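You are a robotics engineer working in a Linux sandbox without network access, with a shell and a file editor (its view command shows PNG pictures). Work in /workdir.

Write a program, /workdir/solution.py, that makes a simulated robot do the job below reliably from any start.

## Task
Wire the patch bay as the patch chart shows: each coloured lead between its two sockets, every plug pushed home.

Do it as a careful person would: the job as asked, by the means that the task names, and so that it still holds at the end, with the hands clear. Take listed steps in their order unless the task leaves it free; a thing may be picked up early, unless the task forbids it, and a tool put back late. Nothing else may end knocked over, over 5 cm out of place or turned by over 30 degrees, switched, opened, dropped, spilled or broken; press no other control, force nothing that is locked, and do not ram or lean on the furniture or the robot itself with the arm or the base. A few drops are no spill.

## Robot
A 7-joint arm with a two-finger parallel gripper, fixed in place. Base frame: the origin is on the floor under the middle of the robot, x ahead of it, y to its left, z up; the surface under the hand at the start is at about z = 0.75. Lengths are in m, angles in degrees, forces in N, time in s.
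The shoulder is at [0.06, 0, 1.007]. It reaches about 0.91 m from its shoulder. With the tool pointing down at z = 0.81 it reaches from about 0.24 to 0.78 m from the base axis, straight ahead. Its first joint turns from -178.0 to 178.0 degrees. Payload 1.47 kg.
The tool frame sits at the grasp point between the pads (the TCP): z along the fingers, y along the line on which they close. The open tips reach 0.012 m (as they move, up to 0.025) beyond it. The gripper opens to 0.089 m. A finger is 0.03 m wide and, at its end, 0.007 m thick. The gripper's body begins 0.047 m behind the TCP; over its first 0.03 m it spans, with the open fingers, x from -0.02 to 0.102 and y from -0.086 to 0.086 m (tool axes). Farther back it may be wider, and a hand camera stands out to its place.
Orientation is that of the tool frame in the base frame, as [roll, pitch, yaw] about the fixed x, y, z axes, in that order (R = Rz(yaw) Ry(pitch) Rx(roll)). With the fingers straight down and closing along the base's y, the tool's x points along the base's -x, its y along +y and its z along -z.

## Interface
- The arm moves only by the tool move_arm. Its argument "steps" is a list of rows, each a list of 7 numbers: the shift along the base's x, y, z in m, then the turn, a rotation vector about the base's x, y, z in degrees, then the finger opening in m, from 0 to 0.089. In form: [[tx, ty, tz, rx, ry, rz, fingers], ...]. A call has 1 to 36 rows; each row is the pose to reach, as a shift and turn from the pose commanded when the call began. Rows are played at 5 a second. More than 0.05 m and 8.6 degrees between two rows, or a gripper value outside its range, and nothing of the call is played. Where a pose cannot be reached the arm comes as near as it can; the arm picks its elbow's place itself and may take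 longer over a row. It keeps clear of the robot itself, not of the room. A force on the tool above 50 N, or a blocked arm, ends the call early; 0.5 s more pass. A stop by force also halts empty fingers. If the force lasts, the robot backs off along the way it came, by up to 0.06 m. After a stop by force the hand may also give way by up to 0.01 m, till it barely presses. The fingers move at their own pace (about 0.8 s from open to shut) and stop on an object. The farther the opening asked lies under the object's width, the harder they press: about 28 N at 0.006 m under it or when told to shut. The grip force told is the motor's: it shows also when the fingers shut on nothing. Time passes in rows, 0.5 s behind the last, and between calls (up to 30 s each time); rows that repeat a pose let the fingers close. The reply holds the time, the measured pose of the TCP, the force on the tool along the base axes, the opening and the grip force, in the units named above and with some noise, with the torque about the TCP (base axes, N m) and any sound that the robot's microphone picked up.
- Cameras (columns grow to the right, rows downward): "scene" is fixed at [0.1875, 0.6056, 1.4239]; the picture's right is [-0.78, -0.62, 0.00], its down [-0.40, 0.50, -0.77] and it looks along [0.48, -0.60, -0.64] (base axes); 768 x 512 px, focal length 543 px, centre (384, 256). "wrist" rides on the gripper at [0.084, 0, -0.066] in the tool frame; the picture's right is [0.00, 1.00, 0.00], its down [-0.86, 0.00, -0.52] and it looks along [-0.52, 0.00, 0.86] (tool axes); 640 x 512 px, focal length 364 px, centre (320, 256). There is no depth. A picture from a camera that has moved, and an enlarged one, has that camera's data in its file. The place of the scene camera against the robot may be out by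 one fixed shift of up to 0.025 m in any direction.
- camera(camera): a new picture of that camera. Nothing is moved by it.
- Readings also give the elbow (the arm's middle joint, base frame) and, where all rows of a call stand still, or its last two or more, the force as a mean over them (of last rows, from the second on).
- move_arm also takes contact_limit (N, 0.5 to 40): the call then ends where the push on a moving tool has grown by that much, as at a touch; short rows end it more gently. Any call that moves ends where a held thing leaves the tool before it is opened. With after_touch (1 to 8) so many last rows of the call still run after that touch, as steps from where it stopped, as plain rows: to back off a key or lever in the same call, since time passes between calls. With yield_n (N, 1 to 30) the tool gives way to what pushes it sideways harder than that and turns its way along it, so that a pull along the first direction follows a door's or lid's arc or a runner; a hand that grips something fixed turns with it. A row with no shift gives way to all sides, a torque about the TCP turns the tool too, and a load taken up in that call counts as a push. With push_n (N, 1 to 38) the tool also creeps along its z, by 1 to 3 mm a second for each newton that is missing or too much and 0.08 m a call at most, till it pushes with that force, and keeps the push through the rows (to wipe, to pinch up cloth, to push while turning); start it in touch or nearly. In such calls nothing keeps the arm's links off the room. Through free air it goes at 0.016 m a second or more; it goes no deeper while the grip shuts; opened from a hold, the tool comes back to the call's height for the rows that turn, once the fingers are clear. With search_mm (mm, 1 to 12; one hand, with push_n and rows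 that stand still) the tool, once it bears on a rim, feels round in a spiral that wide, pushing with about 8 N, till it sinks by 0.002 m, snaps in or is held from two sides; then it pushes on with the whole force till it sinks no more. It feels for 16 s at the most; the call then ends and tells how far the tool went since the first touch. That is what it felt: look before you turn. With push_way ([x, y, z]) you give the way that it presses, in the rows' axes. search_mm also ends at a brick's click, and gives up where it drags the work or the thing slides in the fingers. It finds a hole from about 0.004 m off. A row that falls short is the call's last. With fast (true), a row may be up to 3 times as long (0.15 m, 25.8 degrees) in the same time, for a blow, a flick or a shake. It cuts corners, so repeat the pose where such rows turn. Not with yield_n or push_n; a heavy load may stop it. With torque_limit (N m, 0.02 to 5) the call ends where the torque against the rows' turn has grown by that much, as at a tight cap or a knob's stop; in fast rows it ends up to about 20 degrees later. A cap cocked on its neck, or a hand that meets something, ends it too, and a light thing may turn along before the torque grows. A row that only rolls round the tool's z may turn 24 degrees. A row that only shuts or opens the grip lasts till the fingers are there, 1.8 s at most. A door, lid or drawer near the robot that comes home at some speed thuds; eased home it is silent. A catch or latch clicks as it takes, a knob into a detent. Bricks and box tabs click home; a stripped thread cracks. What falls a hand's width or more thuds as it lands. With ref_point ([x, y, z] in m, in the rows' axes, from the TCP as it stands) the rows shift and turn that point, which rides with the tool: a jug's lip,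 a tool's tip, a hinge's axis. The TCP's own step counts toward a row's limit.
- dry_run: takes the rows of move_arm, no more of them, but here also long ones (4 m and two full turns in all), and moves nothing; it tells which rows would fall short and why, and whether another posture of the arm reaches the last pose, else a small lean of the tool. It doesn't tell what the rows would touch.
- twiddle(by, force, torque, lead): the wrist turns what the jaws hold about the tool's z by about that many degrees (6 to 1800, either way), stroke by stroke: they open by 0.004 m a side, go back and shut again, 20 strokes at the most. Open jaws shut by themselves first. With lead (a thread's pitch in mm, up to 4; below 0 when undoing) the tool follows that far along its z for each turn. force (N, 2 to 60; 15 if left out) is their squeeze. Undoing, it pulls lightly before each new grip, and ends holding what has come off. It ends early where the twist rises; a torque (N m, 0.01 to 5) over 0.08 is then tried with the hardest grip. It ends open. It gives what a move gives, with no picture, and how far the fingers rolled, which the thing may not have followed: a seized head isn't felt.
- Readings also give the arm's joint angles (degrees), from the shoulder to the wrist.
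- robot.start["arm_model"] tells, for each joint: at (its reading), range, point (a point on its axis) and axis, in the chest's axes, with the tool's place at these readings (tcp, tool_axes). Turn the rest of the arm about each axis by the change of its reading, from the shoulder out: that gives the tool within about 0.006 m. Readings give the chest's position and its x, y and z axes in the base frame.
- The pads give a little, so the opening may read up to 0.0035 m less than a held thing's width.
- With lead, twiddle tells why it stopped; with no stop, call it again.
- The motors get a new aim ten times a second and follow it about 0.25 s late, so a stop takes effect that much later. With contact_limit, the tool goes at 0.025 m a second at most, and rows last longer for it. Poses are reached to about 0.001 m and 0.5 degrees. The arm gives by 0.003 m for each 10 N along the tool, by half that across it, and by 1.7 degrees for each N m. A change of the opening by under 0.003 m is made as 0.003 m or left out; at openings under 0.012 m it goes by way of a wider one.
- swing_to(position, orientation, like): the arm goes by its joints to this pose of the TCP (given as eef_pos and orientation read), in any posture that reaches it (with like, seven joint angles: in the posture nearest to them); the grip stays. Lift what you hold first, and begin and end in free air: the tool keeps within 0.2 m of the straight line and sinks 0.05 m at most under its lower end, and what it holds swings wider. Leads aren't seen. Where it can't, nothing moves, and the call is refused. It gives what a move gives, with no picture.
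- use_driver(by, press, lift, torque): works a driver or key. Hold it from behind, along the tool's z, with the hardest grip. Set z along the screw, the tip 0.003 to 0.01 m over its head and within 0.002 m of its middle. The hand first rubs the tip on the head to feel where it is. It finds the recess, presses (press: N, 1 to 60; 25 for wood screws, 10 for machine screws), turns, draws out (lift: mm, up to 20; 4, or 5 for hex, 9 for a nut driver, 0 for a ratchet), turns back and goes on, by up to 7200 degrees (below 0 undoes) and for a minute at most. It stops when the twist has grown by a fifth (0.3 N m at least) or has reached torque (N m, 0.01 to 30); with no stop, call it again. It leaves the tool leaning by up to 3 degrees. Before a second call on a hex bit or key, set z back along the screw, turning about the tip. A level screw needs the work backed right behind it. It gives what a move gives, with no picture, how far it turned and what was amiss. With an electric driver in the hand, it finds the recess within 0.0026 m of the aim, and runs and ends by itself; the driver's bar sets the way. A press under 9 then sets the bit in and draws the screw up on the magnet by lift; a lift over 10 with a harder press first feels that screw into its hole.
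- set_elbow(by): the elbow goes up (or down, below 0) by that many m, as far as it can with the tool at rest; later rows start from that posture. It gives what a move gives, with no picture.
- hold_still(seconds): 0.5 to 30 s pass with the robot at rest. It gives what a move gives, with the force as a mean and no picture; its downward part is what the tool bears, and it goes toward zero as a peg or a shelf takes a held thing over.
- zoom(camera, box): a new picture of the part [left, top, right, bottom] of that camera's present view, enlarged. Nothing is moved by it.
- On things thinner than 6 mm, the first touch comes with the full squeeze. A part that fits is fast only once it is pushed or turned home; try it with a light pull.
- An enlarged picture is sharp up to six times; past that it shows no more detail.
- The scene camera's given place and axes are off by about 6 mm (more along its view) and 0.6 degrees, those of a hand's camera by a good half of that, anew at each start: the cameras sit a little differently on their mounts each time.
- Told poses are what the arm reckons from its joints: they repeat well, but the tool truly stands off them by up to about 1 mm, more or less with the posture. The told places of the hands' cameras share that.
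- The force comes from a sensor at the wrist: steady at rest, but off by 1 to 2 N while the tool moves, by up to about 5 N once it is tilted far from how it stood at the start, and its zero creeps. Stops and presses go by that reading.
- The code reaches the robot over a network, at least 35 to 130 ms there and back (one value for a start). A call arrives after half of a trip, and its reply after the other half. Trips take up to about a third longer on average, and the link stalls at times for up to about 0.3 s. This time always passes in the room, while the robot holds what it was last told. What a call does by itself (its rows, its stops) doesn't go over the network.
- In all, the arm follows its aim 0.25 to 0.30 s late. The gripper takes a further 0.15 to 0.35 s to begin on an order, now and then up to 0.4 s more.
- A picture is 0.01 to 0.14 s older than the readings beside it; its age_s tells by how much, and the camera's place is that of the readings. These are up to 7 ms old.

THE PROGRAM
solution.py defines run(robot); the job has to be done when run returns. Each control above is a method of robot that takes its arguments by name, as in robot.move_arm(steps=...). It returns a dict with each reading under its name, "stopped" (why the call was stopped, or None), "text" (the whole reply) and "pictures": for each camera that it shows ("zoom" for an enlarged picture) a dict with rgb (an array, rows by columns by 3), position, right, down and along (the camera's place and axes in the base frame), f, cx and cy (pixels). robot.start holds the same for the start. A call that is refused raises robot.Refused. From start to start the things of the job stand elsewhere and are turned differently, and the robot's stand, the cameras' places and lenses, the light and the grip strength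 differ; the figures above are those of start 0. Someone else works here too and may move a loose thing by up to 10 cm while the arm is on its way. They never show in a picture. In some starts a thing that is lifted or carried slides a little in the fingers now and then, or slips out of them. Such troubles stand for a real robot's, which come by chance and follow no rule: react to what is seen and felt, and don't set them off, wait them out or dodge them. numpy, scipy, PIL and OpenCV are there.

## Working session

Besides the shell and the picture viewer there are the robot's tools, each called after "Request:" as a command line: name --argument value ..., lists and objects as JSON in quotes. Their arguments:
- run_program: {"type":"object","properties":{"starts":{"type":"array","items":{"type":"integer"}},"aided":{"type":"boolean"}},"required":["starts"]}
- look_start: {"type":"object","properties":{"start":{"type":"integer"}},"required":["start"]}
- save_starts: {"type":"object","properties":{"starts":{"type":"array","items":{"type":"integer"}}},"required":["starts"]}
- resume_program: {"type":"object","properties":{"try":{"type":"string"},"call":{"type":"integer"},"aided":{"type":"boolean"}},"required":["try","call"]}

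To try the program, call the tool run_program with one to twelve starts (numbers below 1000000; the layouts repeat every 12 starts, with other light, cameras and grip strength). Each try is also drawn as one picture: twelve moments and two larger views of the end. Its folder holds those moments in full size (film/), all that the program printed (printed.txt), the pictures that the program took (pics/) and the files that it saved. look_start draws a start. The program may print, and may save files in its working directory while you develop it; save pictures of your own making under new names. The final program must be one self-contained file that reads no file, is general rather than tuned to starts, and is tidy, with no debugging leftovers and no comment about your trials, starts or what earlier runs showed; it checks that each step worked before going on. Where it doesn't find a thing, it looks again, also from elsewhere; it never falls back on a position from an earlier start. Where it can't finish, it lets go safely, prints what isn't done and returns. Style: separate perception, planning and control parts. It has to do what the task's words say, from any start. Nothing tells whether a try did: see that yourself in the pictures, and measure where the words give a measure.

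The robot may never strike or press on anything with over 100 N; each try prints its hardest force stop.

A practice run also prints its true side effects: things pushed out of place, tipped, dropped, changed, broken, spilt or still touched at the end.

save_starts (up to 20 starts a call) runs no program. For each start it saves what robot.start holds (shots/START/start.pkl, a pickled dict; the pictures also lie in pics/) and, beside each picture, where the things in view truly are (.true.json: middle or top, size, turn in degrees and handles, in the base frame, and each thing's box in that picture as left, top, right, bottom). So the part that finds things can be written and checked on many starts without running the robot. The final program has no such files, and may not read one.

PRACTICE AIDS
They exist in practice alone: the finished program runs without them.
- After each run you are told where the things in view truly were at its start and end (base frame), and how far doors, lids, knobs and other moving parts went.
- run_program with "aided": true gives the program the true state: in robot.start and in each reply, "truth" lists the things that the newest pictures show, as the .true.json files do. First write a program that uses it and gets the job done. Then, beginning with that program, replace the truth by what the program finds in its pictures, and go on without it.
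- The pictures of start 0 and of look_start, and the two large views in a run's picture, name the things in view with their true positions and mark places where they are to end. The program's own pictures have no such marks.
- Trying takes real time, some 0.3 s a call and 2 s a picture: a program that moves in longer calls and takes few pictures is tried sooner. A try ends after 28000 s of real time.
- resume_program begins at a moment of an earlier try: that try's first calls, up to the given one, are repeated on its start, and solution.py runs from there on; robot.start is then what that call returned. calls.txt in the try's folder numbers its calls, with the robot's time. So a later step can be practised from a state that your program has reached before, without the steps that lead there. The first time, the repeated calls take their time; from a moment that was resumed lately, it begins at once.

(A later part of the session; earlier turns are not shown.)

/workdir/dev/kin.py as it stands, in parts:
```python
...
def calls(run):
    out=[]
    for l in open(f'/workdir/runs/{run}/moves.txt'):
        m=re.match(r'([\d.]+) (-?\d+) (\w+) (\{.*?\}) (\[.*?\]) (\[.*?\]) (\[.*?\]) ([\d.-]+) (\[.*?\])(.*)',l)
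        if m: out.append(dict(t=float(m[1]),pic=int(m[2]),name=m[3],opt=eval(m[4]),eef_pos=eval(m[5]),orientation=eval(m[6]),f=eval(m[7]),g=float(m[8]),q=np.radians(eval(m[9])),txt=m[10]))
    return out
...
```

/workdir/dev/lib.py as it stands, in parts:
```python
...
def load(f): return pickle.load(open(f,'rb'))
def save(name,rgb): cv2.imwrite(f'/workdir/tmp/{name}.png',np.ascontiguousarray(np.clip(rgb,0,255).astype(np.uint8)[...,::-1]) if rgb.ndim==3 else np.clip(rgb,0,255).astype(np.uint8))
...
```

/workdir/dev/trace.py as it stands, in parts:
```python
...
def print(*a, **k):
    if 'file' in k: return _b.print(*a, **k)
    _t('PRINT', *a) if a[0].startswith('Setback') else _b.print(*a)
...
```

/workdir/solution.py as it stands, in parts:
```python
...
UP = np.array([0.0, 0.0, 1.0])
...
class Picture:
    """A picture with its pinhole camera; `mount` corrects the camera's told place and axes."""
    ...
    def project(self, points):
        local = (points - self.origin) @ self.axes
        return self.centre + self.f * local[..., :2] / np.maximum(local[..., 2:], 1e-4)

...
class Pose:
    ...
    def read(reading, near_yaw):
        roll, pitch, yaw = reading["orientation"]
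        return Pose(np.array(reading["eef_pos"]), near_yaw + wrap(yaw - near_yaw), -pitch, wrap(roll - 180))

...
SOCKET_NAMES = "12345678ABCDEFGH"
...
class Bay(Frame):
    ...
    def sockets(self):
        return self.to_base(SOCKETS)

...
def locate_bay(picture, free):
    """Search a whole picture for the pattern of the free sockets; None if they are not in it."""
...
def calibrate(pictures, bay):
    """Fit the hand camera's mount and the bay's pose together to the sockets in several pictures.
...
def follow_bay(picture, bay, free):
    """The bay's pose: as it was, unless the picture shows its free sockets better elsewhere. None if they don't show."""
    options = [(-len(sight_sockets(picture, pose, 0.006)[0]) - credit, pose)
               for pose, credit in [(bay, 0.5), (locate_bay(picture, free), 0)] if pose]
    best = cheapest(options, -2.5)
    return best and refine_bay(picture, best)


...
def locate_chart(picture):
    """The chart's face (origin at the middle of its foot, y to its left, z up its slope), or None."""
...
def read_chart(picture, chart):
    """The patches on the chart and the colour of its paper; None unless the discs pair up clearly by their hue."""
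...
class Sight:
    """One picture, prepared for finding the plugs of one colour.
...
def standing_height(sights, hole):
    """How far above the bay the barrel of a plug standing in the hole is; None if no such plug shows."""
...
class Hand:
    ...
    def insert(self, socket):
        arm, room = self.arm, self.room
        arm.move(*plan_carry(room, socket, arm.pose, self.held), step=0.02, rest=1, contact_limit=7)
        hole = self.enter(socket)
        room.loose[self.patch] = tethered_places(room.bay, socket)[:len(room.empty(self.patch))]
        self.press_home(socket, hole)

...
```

Request:
run_program --starts '[204,205,206,207,208,209,210,211,212,213,214,215]'

```text
start 204: the program ran to its end; ended at 1944 s after 683 calls; force stops 0; side effects: none; picture: runs/059_start204/film.png
truly, at the start (base frame, m): green patch lead middle [0.607, 0.322, 0.753]; green plug middle [0.488, 0.347, 0.757], turned -91.0 degrees; green plug middle [0.487, 0.301, 0.757], turned -91.0 degrees; white patch lead middle [0.589, 0.223, 0.753]; white plug middle [0.468, 0.245, 0.757], turned -89.0 degrees; white plug middle [0.469, 0.199, 0.757], turned -89.0 degrees; red patch lead middle [0.81, 0.153, 0.753]; red plug middle [0.695, 0.193, 0.757], turned -98.0 degrees; red plug middle [0.688, 0.148, 0.757], turned -98.0 degrees; blue patch lead middle [0.669, -0.28, 0.753]; blue plug middle [0.549, -0.256, 0.757], turned -90.0 degrees; blue plug middle [0.549, -0.302, 0.757], turned -90.0 degrees; yellow patch lead middle [0.711, -0.361, 0.754]; yellow plug middle [0.592, -0.334, 0.757], turned -92.0 degrees; yellow plug middle [0.591, -0.38, 0.757], turned -92.0 degrees; purple patch lead middle [0.589, -0.38, 0.753]
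truly, at the end (base frame, m): green patch lead middle [0.602, -0.052, 0.882]; green plug middle [0.658, -0.04, 0.813], turned -177.0 degrees; green plug middle [0.601, 0.039, 0.813], turned -151.0 degrees; white patch lead middle [0.608, -0.149, 0.887]; white plug middle [0.65, -0.112, 0.813], turned -177.0 degrees; white plug middle [0.589, -0.068, 0.813], turned -146.0 degrees; red patch lead middle [0.632, 0.034, 0.921]; red plug middle [0.671, 0.067, 0.813], turned -177.0 degrees; red plug middle [0.605, 0.075, 0.813], turned -151.0 degrees; blue patch lead middle [0.598, -0.183, 0.881]; blue plug middle [0.646, -0.147, 0.813], turned 180.0 degrees; blue plug middle [0.585, -0.104, 0.813], turned -115.0 degrees; yellow patch lead middle [0.635, -0.007, 0.927]; yellow plug middle [0.667, 0.031, 0.813], turned -176.0 degrees; yellow plug middle [0.597, 0.003, 0.813], turned -77.0 degrees; purple patch lead middle [0.62, -0.139, 0.927]
All leads are wired.

start 205: the program ran to its end; ended at 10233 s after 3250 calls; force stops 0; side effects: none; picture: runs/059_start205/film.png
truly, at the start (base frame, m): green patch lead middle [0.55, 0.426, 0.753]; green plug middle [0.435, 0.385, 0.757], turned -60.0 degrees; green plug middle [0.458, 0.346, 0.757], turned -60.0 degrees; white patch lead middle [0.765, 0.256, 0.753]; white plug middle [0.653, 0.304, 0.757], turned -102.0 degrees; white plug middle [0.643, 0.259, 0.757], turned -102.0 degrees; red patch lead middle [0.518, 0.136, 0.753]; red plug middle [0.411, 0.134, 0.757], turned -97.0 degrees; red plug middle [0.405, 0.089, 0.757], turned -97.0 degrees; blue patch lead middle [0.697, -0.282, 0.753]; blue plug middle [0.58, -0.246, 0.757], turned -97.0 degrees; blue plug middle [0.575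, -0.291, 0.757], turned -97.0 degrees; yellow patch lead middle [0.569, -0.403, 0.753]; yellow plug middle [0.471, -0.333, 0.757], turned -118.0 degrees; yellow plug middle [0.449, -0.374, 0.757], turned -118.0 degrees; purple patch lead middle [0.724, -0.445, 0.753]
truly, at the end (base frame, m): green patch lead middle [0.598, -0.034, 0.84]; green plug middle [0.602, -0.022, 0.813], turned -165.0 degrees; green plug middle [0.534, 0.047, 0.813], turned -133.0 degrees; white patch lead middle [0.553, -0.139, 0.878]; white plug middle [0.605, -0.094, 0.813], turned -168.0 degrees; white plug middle [0.538, -0.061, 0.813], turned -147.0 degrees; red patch lead middle [0.579, 0.03, 0.875]; red plug middle [0.598, 0.085, 0.813], turned -167.0 degrees; red plug middle [0.532, 0.083, 0.813], turned -135.0 degrees; blue patch lead middle [0.562, -0.171, 0.889]; blue plug middle [0.607, -0.13, 0.813], turned -174.0 degrees; blue plug middle [0.539, -0.097, 0.813], turned -106.0 degrees; yellow patch lead middle [0.606, -0.023, 0.869]; yellow plug middle [0.6, 0.05, 0.813], turned -162.0 degrees; yellow plug middle [0.535, 0.011, 0.813], turned -52.0 degrees; purple patch lead middle [0.364, 0.101, 0.76]
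Setback: the fingers missed the barrel.
Setback: no room to grasp the plug.
Setback: no room to grasp the plug.
Setback: no room to grasp the plug.
Setback: the plug does not show between the fingers.
Setback: the plug does not show between the fingers.
Setback: stopped in row 13: the force on the tool changed by as much as was asked.
Setback: stopped in row 21: the force on the tool changed by as much as was asked.
Setback: stopped in row 19: the force on the tool changed by as much as was asked.
Setback: stopped in row 32: the force on the tool changed by as much as was asked.
Setback: stopped in row 21: the force on the tool changed by as much as was asked.
Setback: stopped in row 12: the force on the tool changed by as much as was asked.
Setback: stopped in row 20: the force on the tool changed by as much as was asked.
Setback: stopped in row 10: the force on the tool changed by as much as was asked.
Setback: stopped in row 9: the force on the tool changed by as much as was asked.
Setback: stopped in row 10: the force on the tool changed by as much as was asked.
Setback: stopped in row 11: the force on the tool changed by as much as was asked.
Setback: stopped in row 9: the force on the tool changed by as much as was asked.
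Setback: stopped in row 9: the force on the tool changed by as much as was asked.
Setback: stopped in row 10: the force on the tool changed by as much as was asked.
Setback: stopped in row 9: the force on the tool changed by as much as was asked.
Setback: stopped in row 10: the force on the tool changed by as much as was asked.
Setback: stopped in row 9: the force on the tool changed by as much as was asked.
Setback: stopped in row 9: the force on the tool changed by as much as was asked.
Setback: stopped in row 8: the force on the tool changed by as much as was asked.
Setback: stopped in row 8: the force on the tool changed by as much as was asked.
Setback: stopped in row 12: the force on the tool changed by as much as was asked.
Setback: stopped in row 8: the force on the tool changed by as much as was asked.
Setback: stopped in row 8: the force on the tool changed by as much as was asked.
Setback: stopped in row 10: the force on the tool changed by as much as was asked.
Setback: stopped in row 11: the force on the tool changed by as much as was asked.
Not done: 5 to H.

start 206: the program ran to its end; ended at 1977 s after 691 calls; force stops 0; side effects: none; picture: runs/059_start206/film.png
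truly, at the start (base frame, m): green patch lead middle [0.526, 0.388, 0.753]; green plug middle [0.427, 0.419, 0.757], turned -119.0 degrees; green plug middle [0.405, 0.379, 0.757], turned -119.0 degrees; white patch lead middle [0.782, 0.339, 0.753]; white plug middle [0.67, 0.387, 0.757], turned -104.0 degrees; white plug middle [0.659, 0.343, 0.757], turned -104.0 degrees; red patch lead middle [0.592, 0.354, 0.753]; red plug middle [0.478, 0.308, 0.757], turned -57.0 degrees; red plug middle [0.503, 0.27, 0.757], turned -57.0 degrees; blue patch lead middle [0.691, -0.164, 0.753]; blue plug middle [0.571, -0.142, 0.757], turned -90.0 degrees; blue plug middle [0.572, -0.188, 0.757], turned -90.0 degrees; yellow patch lead middle [0.654, -0.278, 0.753]; yellow plug middle [0.535, -0.252, 0.757], turned -91.0 degrees; yellow plug middle [0.534, -0.298, 0.757], turned -91.0 degrees; purple patch lead middle [0.754, -0.283, 0.756]
truly, at the end (base frame, m): green patch lead middle [0.56, 0.083, 0.922]; green plug middle [0.589, 0.077, 0.813], turned -156.0 degrees; green plug middle [0.509, 0.134, 0.813], turned -118.0 degrees; white patch lead middle [0.578, -0.042, 0.885]; white plug middle [0.604, 0.007, 0.813], turned -156.0 degrees; white plug middle [0.532, 0.028, 0.813], turned -129.0 degrees; red patch lead middle [0.539, 0.141, 0.922]; red plug middle [0.566, 0.183, 0.813], turned -160.0 degrees; red plug middle [0.502, 0.169, 0.813], turned -148.0 degrees; blue patch lead middle [0.577, -0.078, 0.879]; blue plug middle [0.611, -0.028, 0.813], turned -169.0 degrees; blue plug middle [0.539, -0.007, 0.813], turned -97.0 degrees; yellow patch lead middle [0.569, 0.099, 0.92]; yellow plug middle [0.574, 0.148, 0.813], turned -165.0 degrees; yellow plug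 middle [0.517, 0.099, 0.813], turned 17.0 degrees; purple patch lead middle [0.591, -0.026, 0.926]
All leads are wired.

start 207: the program ran to its end; ended at 3518 s after 1120 calls; force stops 0; side effects: none; picture: runs/059_start207/film.png
truly, at the start (base frame, m): green patch lead middle [0.539, 0.253, 0.756]; green plug middle [0.452, 0.337, 0.757], turned -123.0 degrees; green plug middle [0.424, 0.297, 0.757], turned -122.0 degrees; white patch lead middle [0.514, 0.224, 0.755]; white plug middle [0.398, 0.183, 0.757], turned -58.0 degrees; white plug middle [0.422, 0.144, 0.757], turned -61.0 degrees; red patch lead middle [0.707, 0.158, 0.753]; red plug middle [0.589, 0.189, 0.757], turned -94.0 degrees; red plug middle [0.586, 0.144, 0.757], turned -94.0 degrees; blue patch lead middle [0.535, -0.198, 0.753]; blue plug middle [0.426, -0.143, 0.757], turned -106.0 degrees; blue plug middle [0.414, -0.188, 0.757], turned -106.0 degrees; yellow patch lead middle [0.743, -0.328, 0.753]; yellow plug middle [0.622, -0.337, 0.757], turned -75.0 degrees; yellow plug middle [0.634, -0.382, 0.757], turned -75.0 degrees; purple patch lead middle [0.633, -0.527, 0.753]
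truly, at the end (base frame, m): green patch lead middle [0.636, -0.004, 0.895]; green plug middle [0.584, 0.025, 0.813], turned 137.0 degrees; green plug middle [0.65, -0.047, 0.813], turned -105.0 degrees; white patch lead middle [0.613, -0.16, 0.877]; white plug middle [0.584, -0.083, 0.813], turned -14.0 degrees; white plug middle [0.65, -0.119, 0.813], turned -165.0 degrees; red patch lead middle [0.614, 0.013, 0.911]; red plug middle [0.649, 0.061, 0.813], turned -170.0 degrees; red plug middle [0.583, 0.061, 0.813], turned -135.0 degrees; blue patch lead middle [0.62, -0.191, 0.891]; blue plug middle [0.65, -0.155, 0.813], turned -134.0 degrees; blue plug middle [0.584, -0.119, 0.813], turned -146.0 degrees; yellow patch lead middle [0.634, -0.033, 0.906]; yellow plug middle [0.65, 0.025, 0.813], turned -177.0 degrees; yellow plug middle [0.584, -0.011, 0.813], turned -9.0 degrees; purple patch lead middle [0.624, -0.151, 0.927]
Setback: stopped in row 4: the force on the tool changed by as much as was asked.
Setback: stopped in row 13: the force on the tool changed by as much as was asked.
Setback: stopped in row 3: the force on the tool changed by as much as was asked.
All leads are wired.

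start 208: the program ran to its end; ended at 2084 s after 722 calls; force stops 0; side effects: none; picture: runs/059_start208/film.png
truly, at the start (base frame, m): green patch lead middle [0.528, 0.325, 0.753]; green plug middle [0.419, 0.271, 0.757], turned -53.0 degrees; green plug middle [0.447, 0.234, 0.757], turned -53.0 degrees; white patch lead middle [0.734, 0.291, 0.753]; white plug middle [0.615, 0.317, 0.757], turned -91.0 degrees; white plug middle [0.614, 0.271, 0.757], turned -91.0 degrees; red patch lead middle [0.76, 0.185, 0.753]; red plug middle [0.66, 0.219, 0.757], turned -86.0 degrees; red plug middle [0.663, 0.173, 0.757], turned -86.0 degrees; blue patch lead middle [0.759, -0.23, 0.753]; blue plug middle [0.643, -0.267, 0.757], turned -62.0 degrees; blue plug middle [0.665, -0.307, 0.757], turned -62.0 degrees; yellow patch lead middle [0.627, -0.37, 0.753]; yellow plug middle [0.527, -0.3, 0.757], turned -114.0 degrees; yellow plug middle [0.508, -0.342, 0.757], turned -114.0 degrees; purple patch lead middle [0.621, -0.452, 0.753]
truly, at the end (base frame, m): green patch lead middle [0.557, -0.048, 0.884]; green plug middle [0.615, -0.036, 0.813], turned 177.0 degrees; green plug middle [0.557, 0.042, 0.813], turned -169.0 degrees; white patch lead middle [0.567, -0.146, 0.886]; white plug middle [0.608, -0.108, 0.813], turned 177.0 degrees; white plug middle [0.546, -0.066, 0.813], turned -150.0 degrees; red patch lead middle [0.573, 0.08, 0.912]; red plug middle [0.626, 0.071, 0.813], turned -177.0 degrees; red plug middle [0.56, 0.078, 0.813], turned 131.0 degrees; blue patch lead middle [0.556, -0.181, 0.881]; blue plug middle [0.604, -0.144, 0.813], turned 172.0 degrees; blue plug middle [0.542, -0.101, 0.813], turned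 -112.0 degrees; yellow patch lead middle [0.588, -0.003, 0.927]; yellow plug middle [0.622, 0.035, 0.813], turned 179.0 degrees; yellow plug middle [0.553, 0.006, 0.813], turned -77.0 degrees; purple patch lead middle [0.581, -0.133, 0.927]
All leads are wired.

start 209: the program ran to its end; ended at 2003 s after 693 calls; force stops 0; side effects: none; picture: runs/059_start209/film.png
truly, at the start (base frame, m): green patch lead middle [0.536, 0.313, 0.753]; green plug middle [0.421, 0.272, 0.757], turned -60.0 degrees; green plug middle [0.444, 0.232, 0.757], turned -60.0 degrees; white patch lead middle [0.756, 0.281, 0.753]; white plug middle [0.635, 0.295, 0.757], turned -86.0 degrees; white plug middle [0.638, 0.249, 0.757], turned -86.0 degrees; red patch lead middle [0.671, 0.17, 0.753]; red plug middle [0.554, 0.205, 0.757], turned -96.0 degrees; red plug middle [0.55, 0.16, 0.757], turned -96.0 degrees; blue patch lead middle [0.771, -0.27, 0.753]; blue plug middle [0.649, -0.266, 0.757], turned -81.0 degrees; blue plug middle [0.657, -0.312, 0.757], turned -81.0 degrees; yellow patch lead middle [0.591, -0.312, 0.753]; yellow plug middle [0.483, -0.252, 0.757], turned -92.0 degrees; yellow plug middle [0.481, -0.297, 0.757], turned -92.0 degrees; purple patch lead middle [0.648, -0.498, 0.753]
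truly, at the end (base frame, m): green patch lead middle [0.526, -0.033, 0.9]; green plug middle [0.583, -0.021, 0.813], turned -176.0 degrees; green plug middle [0.513, 0.047, 0.813], turned -102.0 degrees; white patch lead middle [0.55, -0.115, 0.918]; white plug middle [0.587, -0.093, 0.813], turned -178.0 degrees; white plug middle [0.519, -0.061, 0.813], turned -145.0 degrees; red patch lead middle [0.507, 0.039, 0.885]; red plug middle [0.576, 0.087, 0.813], turned -175.0 degrees; red plug middle [0.511, 0.083, 0.813], turned -155.0 degrees; blue patch lead middle [0.547, -0.173, 0.877]; blue plug middle [0.589, -0.129, 0.813], turned -175.0 degrees; blue plug middle [0.521, -0.097, 0.813], turned -103.0 degrees; yellow patch lead middle [0.526, 0.008, 0.924]; yellow plug middle [0.579, 0.051, 0.813], turned -176.0 degrees; yellow plug middle [0.515, 0.011, 0.813], turned -129.0 degrees; purple patch lead middle [0.552, -0.125, 0.927]
All leads are wired.

start 210: the program ran to its end; ended at 2172 s after 738 calls; force stops 0; side effects: none; picture: runs/059_start210/film.png
truly, at the start (base frame, m): green patch lead middle [0.717, 0.452, 0.753]; green plug middle [0.599, 0.42, 0.757], turned -64.0 degrees; green plug middle [0.62, 0.378, 0.757], turned -64.0 degrees; white patch lead middle [0.56, 0.287, 0.755]; white plug middle [0.445, 0.292, 0.759], turned 79.0 degrees; white plug middle [0.445, 0.252, 0.757], turned 113.0 degrees; red patch lead middle [0.562, 0.211, 0.753]; red plug middle [0.446, 0.171, 0.757], turned -62.0 degrees; red plug middle [0.467, 0.137, 0.757], turned -63.0 degrees; blue patch lead middle [0.6, -0.25, 0.753]; blue plug middle [0.48, -0.224, 0.757], turned -88.0 degrees; blue plug middle [0.481, -0.27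, 0.757], turned -88.0 degrees; yellow patch lead middle [0.651, -0.407, 0.753]; yellow plug middle [0.55, -0.339, 0.757], turned -114.0 degrees; yellow plug middle [0.532, -0.381, 0.757], turned -111.0 degrees; purple patch lead middle [0.719, -0.474, 0.757]
truly, at the end (base frame, m): green patch lead middle [0.61, -0.058, 0.881]; green plug middle [0.67, -0.045, 0.813], turned 176.0 degrees; green plug middle [0.604, 0.027, 0.813], turned -108.0 degrees; white patch lead middle [0.616, -0.137, 0.913]; white plug middle [0.604, -0.081, 0.813], turned 3.0 degrees; white plug middle [0.67, -0.117, 0.813], turned -12.0 degrees; red patch lead middle [0.641, 0.021, 0.917]; red plug middle [0.67, 0.063, 0.813], turned -180.0 degrees; red plug middle [0.604, 0.063, 0.813], turned -104.0 degrees; blue patch lead middle [0.626, -0.193, 0.883]; blue plug middle [0.67, -0.153, 0.813], turned -179.0 degrees; blue plug middle [0.604, -0.117, 0.813], turned -107.0 degrees; yellow patch lead middle [0.652, -0.018, 0.921]; yellow plug middle [0.67, 0.027, 0.813], turned -180.0 degrees; yellow plug middle [0.604, -0.009, 0.813], turned -11.0 degrees; purple patch lead middle [0.634, -0.14, 0.925]
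Setback: stopped in row 4: the force on the tool changed by as much as was asked.
All leads are wired.

start 211: the program ran to its end; ended at 2167 s after 754 calls; force stops 2, the hardest at 60 N; side effects: none; picture: runs/059_start211/film.png
truly, at the start (base frame, m): green patch lead middle [0.524, 0.421, 0.753]; green plug middle [0.408, 0.4, 0.757], turned -77.0 degrees; green plug middle [0.418, 0.356, 0.757], turned -77.0 degrees; white patch lead middle [0.69, 0.379, 0.753]; white plug middle [0.57, 0.404, 0.757], turned -91.0 degrees; white plug middle [0.569, 0.358, 0.757], turned -91.0 degrees; red patch lead middle [0.592, 0.278, 0.753]; red plug middle [0.47, 0.29, 0.757], turned -85.0 degrees; red plug middle [0.474, 0.244, 0.757], turned -85.0 degrees; blue patch lead middle [0.749, -0.177, 0.753]; blue plug middle [0.649, -0.155, 0.757], turned -94.0 degrees; blue plug middle [0.646, -0.201, 0.757], turned -94.0 degrees; yellow patch lead middle [0.601, -0.242, 0.753]; yellow plug middle [0.479, -0.242, 0.757], turned -78.0 degrees; yellow plug middle [0.488, -0.287, 0.757], turned -78.0 degrees; purple patch lead middle [0.703, -0.385, 0.753]
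truly, at the end (base frame, m): green patch lead middle [0.531, 0.054, 0.895]; green plug middle [0.582, 0.065, 0.813], turned -175.0 degrees; green plug middle [0.52, 0.14, 0.813], turned -122.0 degrees; white patch lead middle [0.523, -0.038, 0.899]; white plug middle [0.579, -0.007, 0.813], turned -172.0 degrees; white plug middle [0.514, 0.032, 0.813], turned -168.0 degrees; red patch lead middle [0.551, 0.138, 0.921]; red plug middle [0.587, 0.173, 0.813], turned -173.0 degrees; red plug middle [0.521, 0.176, 0.813], turned -146.0 degrees; blue patch lead middle [0.557, -0.077, 0.869]; blue plug middle [0.577, -0.043, 0.813], turned -170.0 degrees; blue plug middle [0.513, -0.004, 0.813], turned -137.0 degrees; yellow patch lead middle [0.557, 0.094, 0.926]; yellow plug middle [0.586, 0.137, 0.813], turned -176.0 degrees; yellow plug middle [0.518, 0.104, 0.813], turned -74.0 degrees; purple patch lead middle [0.566, -0.039, 0.922]
All leads are wired.

start 212: the program ran to its end; ended at 2025 s after 696 calls; force stops 0; side effects: none; picture: runs/059_start212/film.png
truly, at the start (base frame, m): green patch lead middle [0.61, 0.433, 0.753]; green plug middle [0.491, 0.407, 0.757], turned -67.0 degrees; green plug middle [0.509, 0.365, 0.757], turned -67.0 degrees; white patch lead middle [0.579, 0.26, 0.753]; white plug middle [0.458, 0.28, 0.757], turned -88.0 degrees; white plug middle [0.46, 0.234, 0.757], turned -88.0 degrees; red patch lead middle [0.697, 0.204, 0.753]; red plug middle [0.575, 0.199, 0.757], turned -77.0 degrees; red plug middle [0.585, 0.154, 0.757], turned -77.0 degrees; blue patch lead middle [0.644, -0.244, 0.753]; blue plug middle [0.523, -0.255, 0.757], turned -74.0 degrees; blue plug middle [0.536, -0.299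, 0.757], turned -74.0 degrees; yellow patch lead middle [0.694, -0.349, 0.753]; yellow plug middle [0.572, -0.346, 0.757], turned -81.0 degrees; yellow plug middle [0.579, -0.391, 0.757], turned -81.0 degrees; purple patch lead middle [0.702, -0.422, 0.753]
truly, at the end (base frame, m): green patch lead middle [0.522, -0.047, 0.9]; green plug middle [0.572, -0.033, 0.813], turned -168.0 degrees; green plug middle [0.503, 0.036, 0.813], turned -145.0 degrees; white patch lead middle [0.538, -0.146, 0.888]; white plug middle [0.575, -0.105, 0.813], turned -167.0 degrees; white plug middle [0.507, -0.072, 0.813], turned -104.0 degrees; red patch lead middle [0.534, 0.036, 0.921]; red plug middle [0.567, 0.075, 0.813], turned -167.0 degrees; red plug middle [0.501, 0.072, 0.813], turned -144.0 degrees; blue patch lead middle [0.534, -0.185, 0.879]; blue plug middle [0.576, -0.141, 0.813], turned -174.0 degrees; blue plug middle [0.509, -0.108, 0.813], turned -104.0 degrees; yellow patch lead middle [0.545, -0.002, 0.924]; yellow plug middle [0.569, 0.039, 0.813], turned -177.0 degrees; yellow plug middle [0.504, 0.0, 0.813], turned -22.0 degrees; purple patch lead middle [0.559, -0.135, 0.925]
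All leads are wired.

start 213: the program ran to its end; ended at 2817 s after 943 calls; force stops 0; side effects: none; picture: runs/059_start213/film.png
truly, at the start (base frame, m): green patch lead middle [0.7, 0.326, 0.753]; green plug middle [0.58, 0.303, 0.757], turned -68.0 degrees; green plug middle [0.598, 0.26, 0.757], turned -68.0 degrees; white patch lead middle [0.648, 0.157, 0.753]; white plug middle [0.536, 0.207, 0.757], turned -103.0 degrees; white plug middle [0.526, 0.162, 0.757], turned -103.0 degrees; red patch lead middle [0.541, -0.031, 0.753]; red plug middle [0.452, 0.052, 0.757], turned -122.0 degrees; red plug middle [0.427, 0.014, 0.757], turned -122.0 degrees; blue patch lead middle [0.523, -0.304, 0.754]; blue plug middle [0.452, -0.245, 0.757], turned -67.0 degrees; blue plug middle [0.47, -0.287, 0.757], turned -67.0 degrees; yellow patch lead middle [0.553, -0.436, 0.753]; yellow plug middle [0.441, -0.387, 0.757], turned -103.0 degrees; yellow plug middle [0.431, -0.432, 0.757], turned -103.0 degrees; purple patch lead middle [0.604, -0.516, 0.753]
truly, at the end (base frame, m): green patch lead middle [0.583, -0.164, 0.889]; green plug middle [0.638, -0.148, 0.813], turned -176.0 degrees; green plug middle [0.568, -0.079, 0.813], turned -102.0 degrees; white patch lead middle [0.606, -0.264, 0.879]; white plug middle [0.642, -0.219, 0.813], turned -166.0 degrees; white plug middle [0.574, -0.187, 0.813], turned -131.0 degrees; red patch lead middle [0.611, -0.036, 0.866]; red plug middle [0.566, -0.043, 0.813], turned -131.0 degrees; red plug middle [0.632, -0.04, 0.813], turned -123.0 degrees; blue patch lead middle [0.604, -0.282, 0.848]; blue plug middle [0.576, -0.223, 0.813], turned 55.0 degrees; blue plug middle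 [0.643, -0.255, 0.813], turned -171.0 degrees; yellow patch lead middle [0.614, -0.116, 0.925]; yellow plug middle [0.634, -0.076, 0.813], turned -164.0 degrees; yellow plug middle [0.57, -0.115, 0.813], turned -19.0 degrees; purple plug middle [0.64, -0.183, 0.813], turned -164.0 degrees
All leads are wired.

start 214: the program ran to its end; ended at 2902 s after 970 calls; force stops 0; side effects: none; picture: runs/059_start214/film.png
truly, at the start (base frame, m): green patch lead middle [0.55, 0.406, 0.753]; green plug middle [0.461, 0.49, 0.757], turned -123.0 degrees; green plug middle [0.436, 0.451, 0.757], turned -123.0 degrees; white patch lead middle [0.639, 0.323, 0.754]; white plug middle [0.543, 0.395, 0.757], turned -121.0 degrees; white plug middle [0.52, 0.355, 0.757], turned -121.0 degrees; red patch lead middle [0.735, 0.25, 0.753]; red plug middle [0.617, 0.283, 0.757], turned -95.0 degrees; red plug middle [0.613, 0.237, 0.757], turned -95.0 degrees; blue patch lead middle [0.67, -0.164, 0.753]; blue plug middle [0.549, -0.151, 0.757], turned -85.0 degrees; blue plug middle [0.553, -0.197, 0.757], turned -85.0 degrees; yellow patch lead middle [0.568, -0.262, 0.753]; yellow plug middle [0.453, -0.221, 0.757], turned -99.0 degrees; yellow plug middle [0.446, -0.266, 0.757], turned -99.0 degrees; purple patch lead middle [0.786, -0.299, 0.753]
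truly, at the end (base frame, m): green patch lead middle [0.614, 0.108, 0.852]; green plug middle [0.536, 0.131, 0.813], turned 166.0 degrees; green plug middle [0.606, 0.064, 0.813], turned -102.0 degrees; white patch lead middle [0.577, -0.052, 0.886]; white plug middle [0.611, -0.008, 0.813], turned 171.0 degrees; white plug middle [0.543, 0.023, 0.813], turned -139.0 degrees; red patch lead middle [0.567, 0.131, 0.92]; red plug middle [0.599, 0.172, 0.813], turned -164.0 degrees; red plug middle [0.533, 0.167, 0.813], turned -142.0 degrees; blue patch lead middle [0.573, -0.088, 0.883]; blue plug middle [0.613, -0.044, 0.813], turned -179.0 degrees; blue plug middle [0.545, -0.012, 0.813], turned -105.0 degrees; yellow patch lead middle [0.593, 0.072, 0.901]; yellow plug middle [0.601, 0.136, 0.813], turned -171.0 degrees; yellow plug middle [0.538, 0.095, 0.813], turned -42.0 degrees; purple patch lead middle [0.583, -0.04, 0.927]
Setback: stopped in row 22: the force on the tool changed by as much as was asked.
Setback: a pose is out of reach.
All leads are wired.

start 215: the program ran to its end; ended at 2347 s after 782 calls; force stops 0; side effects: none; picture: runs/059_start215/film.png
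truly, at the start (base frame, m): green patch lead middle [0.571, 0.238, 0.753]; green plug middle [0.475, 0.314, 0.757], turned -117.0 degrees; green plug middle [0.454, 0.273, 0.757], turned -117.0 degrees; white patch lead middle [0.734, 0.271, 0.753]; white plug middle [0.629, 0.333, 0.757], turned -110.0 degrees; white plug middle [0.614, 0.29, 0.757], turned -110.0 degrees; red patch lead middle [0.599, 0.084, 0.753]; red plug middle [0.488, 0.136, 0.757], turned -104.0 degrees; red plug middle [0.477, 0.091, 0.757], turned -104.0 degrees; blue patch lead middle [0.822, -0.175, 0.753]; blue plug middle [0.708, -0.217, 0.757], turned -59.0 degrees; blue plug middle [0.732, -0.257, 0.757], turned -59.0 degrees; yellow patch lead middle [0.671, -0.219, 0.753]; yellow plug middle [0.549, -0.224, 0.757], turned -77.0 degrees; yellow plug middle [0.559, -0.269, 0.757], turned -77.0 degrees; purple patch lead middle [0.604, -0.346, 0.753]
truly, at the end (base frame, m): green patch lead middle [0.631, 0.011, 0.877]; green plug middle [0.688, 0.027, 0.813], turned -176.0 degrees; green plug middle [0.625, 0.102, 0.813], turned -156.0 degrees; white patch lead middle [0.646, -0.085, 0.886]; white plug middle [0.684, -0.045, 0.813], turned -172.0 degrees; white plug middle [0.62, -0.006, 0.813], turned -168.0 degrees; red patch lead middle [0.69, 0.14, 0.913]; red plug middle [0.693, 0.135, 0.813], turned -130.0 degrees; red plug middle [0.627, 0.138, 0.813], turned -76.0 degrees; blue patch lead middle [0.639, -0.122, 0.877]; blue plug middle [0.682, -0.081, 0.813], turned -172.0 degrees; blue plug middle [0.618, -0.042, 0.813], turned -142.0 degrees; yellow patch lead middle [0.665, 0.051, 0.923]; yellow plug middle [0.691, 0.099, 0.813], turned -174.0 degrees; yellow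 plug middle [0.623, 0.066, 0.813], turned -72.0 degrees; purple patch lead middle [0.651, -0.069, 0.928]
All leads are wired.
```

```bash
cd /workdir && cmp solution.py runs/059_start215/solution.py && cat > tmp/purple.py <<'E'
import sys,glob,json
sys.path.insert(0,'/workdir')
from solution import *
from PIL import Image, ImageDraw
runs=[204]+list(range(206,216))
o=Image.new('RGB',(11*150,4*190))
for c,r in enumerate(runs):
    P=sorted(glob.glob(f'runs/059_start{r}/pics/*.png'),key=lambda f:int(f.split('/')[-1].split('_')[0]))[2:]
    def pic(k,m=None):
        d=json.load(open(P[k][:-4]+'.json')); d['rgb']=np.array(Image.open(P[k]).convert('RGB')); return Picture(d,m)
    ps=[pic(k) for k in range(1,7)]
    mount,bay=calibrate(ps,locate_bay(ps[0],list(range(16))))
    bay=follow_bay(pic(-5,mount),bay,[2,7,11,14]) or bay
    p=pic(7,mount); patches,paper=read_chart(p,locate_chart(p)); pur=[q for q in patches if q.sockets==(4,15)][0]
    V=[pic(k,mount) for k in range(-4,0)]
    print(r,[standing_height([Sight(v,pur.rgb,paper) for v in V],bay.sockets[s]) for s in (4,15)])
    for row,(s,k) in enumerate([(15,3),(15,2),(4,1),(4,3)]):
        u,v=V[k].project(bay.sockets[s]+0.015*UP)
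        im=Image.fromarray(np.uint8(np.clip(V[k].rgb*1.5,0,255))).crop((int(u-30),int(v-38),int(u+30),int(v+38))).resize((150,190),Image.LANCZOS)
        ImageDraw.Draw(im).text((2,2),f'{r} {SOCKET_NAMES[s]}',fill=(255,255,0)); o.paste(im,(c*150,row*190))
o.save('tmp/v.png')
E
python3 tmp/purple.py; python3 - <<'E'
import re
r=211
L=[l.split() for l in open(f'/workdir/runs/059_start{r}/calls.txt')]
out=[];p=0;k=-1
for l in L:
    t=float(l[1])
    if l[3] in('camera','zoom'): k+=1; out.append(f'[{l[3][0]}{k}@{l[0]}]')
    else: out.append(f"{t-p:.1f}" + ('S' if l[3]=='swing_to' else '' if l[3]=='move_arm' else l[3]))
    p=t
s=' '.join(out)
for m in re.finditer(r'\[c\d+@\d+\] \[z\d+@\d+\] [^c]*',s): print(r,m.group(0)[:160])
E
```

```text
204 [np.float64(0.0), np.float64(0.0)]
206 [np.float64(0.0), np.float64(0.0)]
207 [np.float64(0.0), np.float64(0.0)]
208 [np.float64(0.0), np.float64(0.0)]
209 [np.float64(0.0), np.float64(0.0)]
210 [np.float64(0.0), np.float64(0.0)]
211 [np.float64(0.0), np.float64(0.0)]
212 [np.float64(0.0), np.float64(0.0)]
213 [np.float64(0.0), np.float64(0.0)]
214 [np.float64(0.0), np.float64(0.0)]
215 [np.float64(0.0), np.float64(0.0)]
211 [c22@74] [z23@75] 2.0 4.5 [z24@78] 1.4 2.6 1.2 1.6 3.4 2.1 [z25@85] 1.6 2.0 7.2 3.4 3.1 2.0 [
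211 [c31@118] [z32@119] 2.0 4.2 [z33@122] 1.9 2.8 1.2 1.6 3.4 2.2 [z34@129] 1.6 2.0 7.2 3.1 2.0 [
211 [c43@174] [z44@175] 2.1 4.3 [z45@178] 1.6 2.5 1.2 1.8 3.4 2.2 [z46@185] 1.6 2.0 7.2 4.4 3.1 2.0 1.9 [
211 [c52@220] [z53@221] 1.9 5.7 [z54@224] 1.6 2.6 1.2 1.6 3.4 2.2 [z55@231] 1.4 2.0 7.2 3.5 0.7 6.2 1.9 3.4 2.0 [
211 [c64@281] [z65@282] 1.9 4.3 [z66@285] 1.6 2.5 1.2 1.8 3.4 2.2 [z67@292] 1.6 2.0 7.2 4.4 3.1 2.0 2.0 [
211 [c73@328] [z74@329] 2.2 3.4 [z75@332] 1.7 2.4 1.2 1.6 3.1 2.2 [z76@339] 2.0 2.2 [z77@342] 2.5 2.0 7.2 1.4 4.4 1.4 1.9 [
211 [c93@415] [z94@416] 2.0 3.9 [z95@419] 1.7 2.4 1.2 1.8 3.4 2.2 [z96@426] 1.6 2.0 7.2 4.5 3.0 2.0 2.0 [
211 [c104@465] [z105@466] 2.2 4.8 [z106@469] 1.7 2.2 1.2 1.8 3.4 2.2 [z107@476] 1.6 2.0 7.2 6.8 8.2 2.0 1.8 2.2 [
211 [c121@552] [z122@553] 2.1 4.1 [z123@556] 1.6 2.5 1.2 1.7 3.4 2.2 [z124@563] 1.6 2.0 6.7 4.5 3.2 1.8 2.5 [
211 [c130@600] [z131@601] 2.1 3.4 [z132@604] 1.4 3.9 1.1 1.6 3.4 2.2 [z133@611] 3.5 2.2 [z134@614] 1.7 2.0 7.2 1.3 5.4 4.8S 2.9 1.9 [
211 [c143@661] [z144@662] 2.1 4.1 [z145@665] 1.7 2.2 1.2 1.6 3.4 2.2 [z146@672] 1.6 2.0 7.0 4.1 1.7 2.2 1.9 [
211 [c152@708] [z153@709] 2.2 4.3 [z154@712] 1.6 2.6 1.1 1.6 3.4 2.2 [z155@719] 1.4 2.0 7.2 4.5 2.7 2.0 1.3 2.0 [
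```

View /workdir/tmp/v.png

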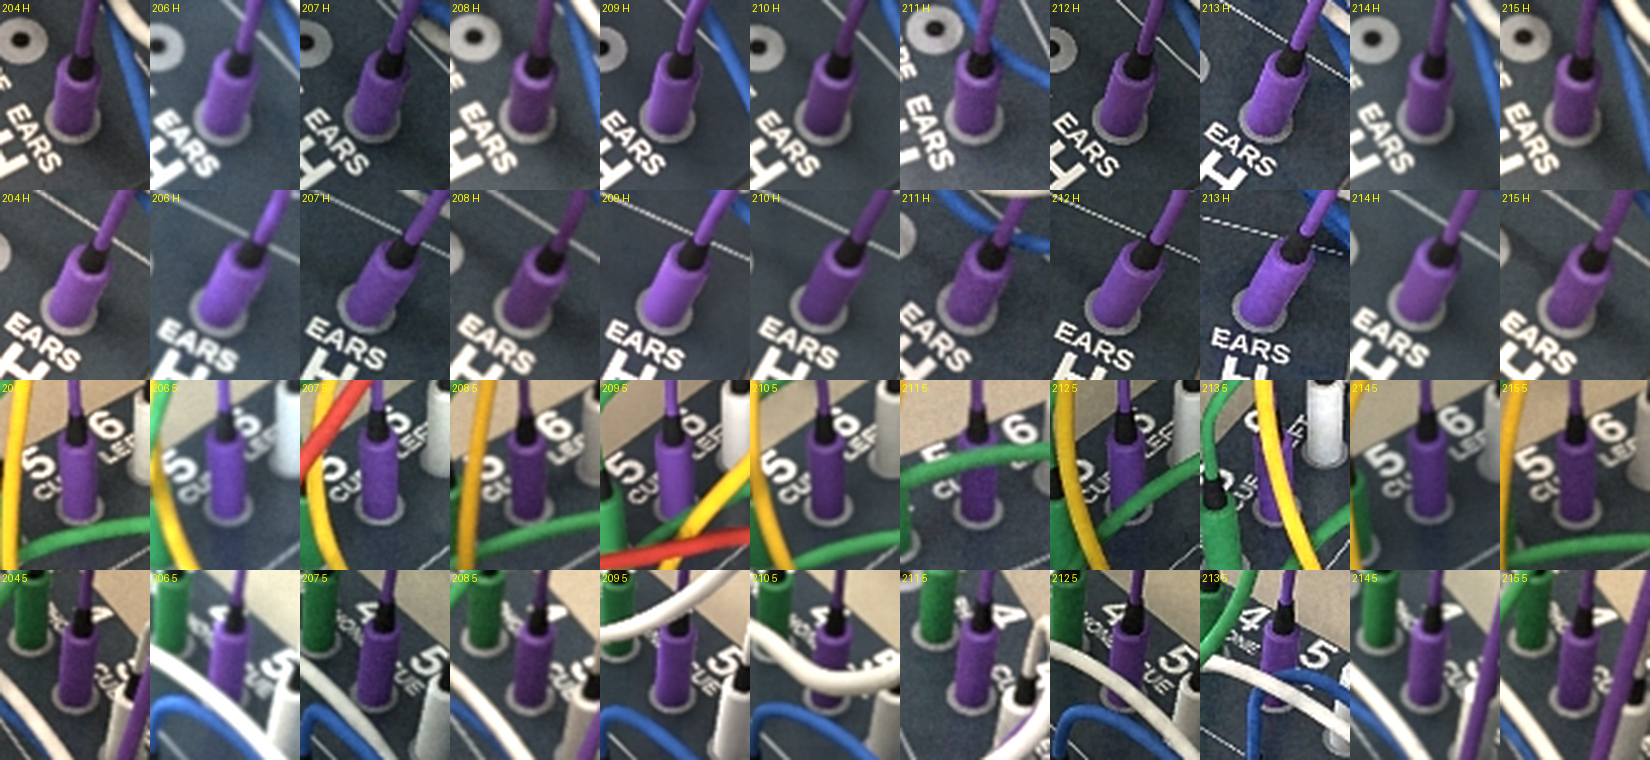

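View /workdir/runs/059_start205/film.png

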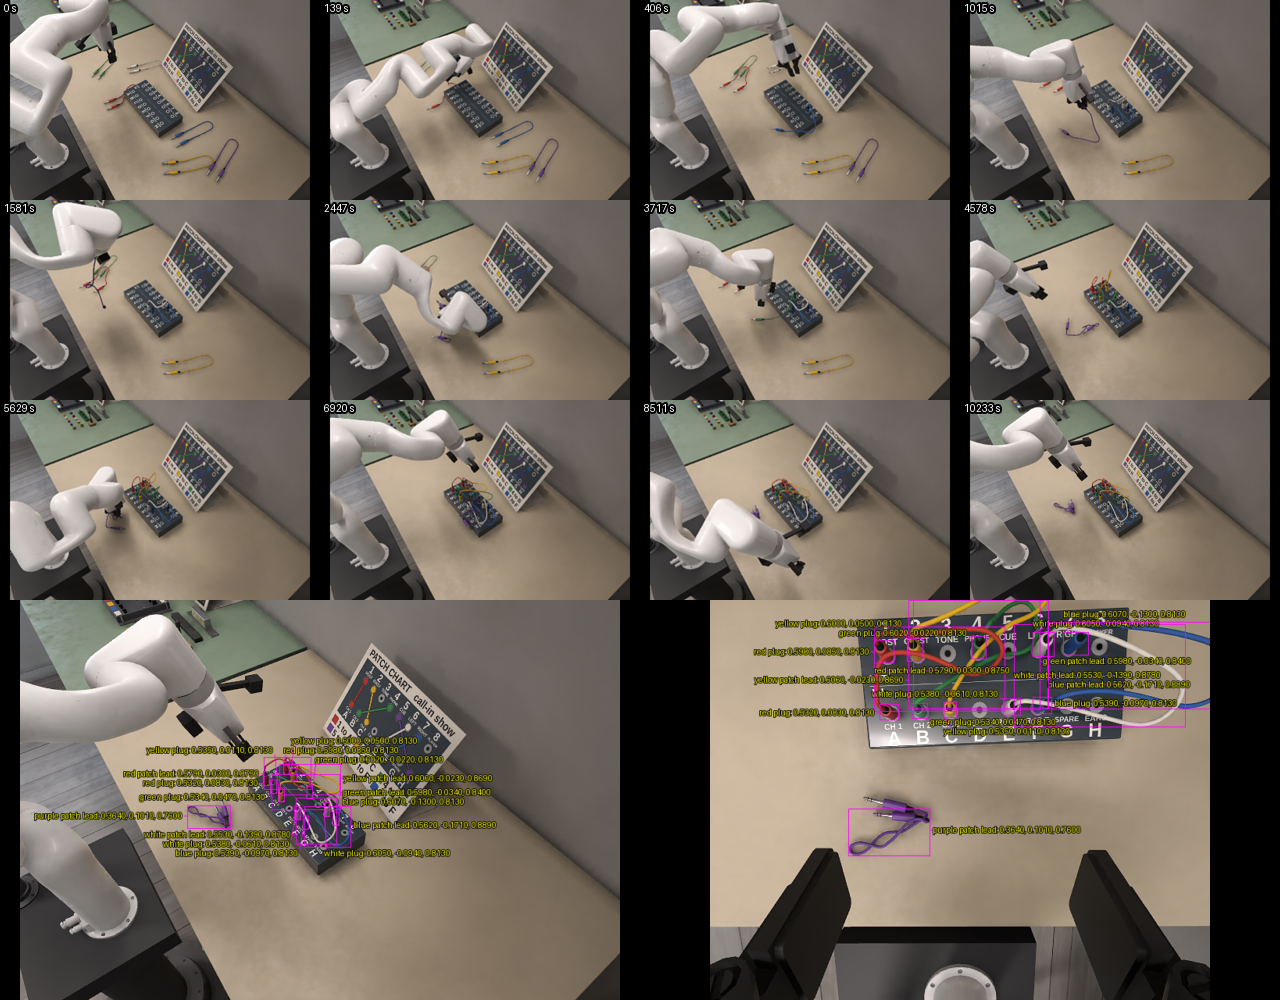

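```bash
cd /workdir && ls -l solution.py && python3 -c "import ast;t=ast.parse(open('solution.py').read());print('parses; run defined:',any(isinstance(n,ast.FunctionDef) and n.name=='run' for n in t.body))"; grep -nE "open\(|pickle|imwrite|imread|np\.load|truth" solution.py | head
```

```text
-rw-r--r-- 1 agent agent 92715 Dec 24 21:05 solution.py
parses; run defined: True
```

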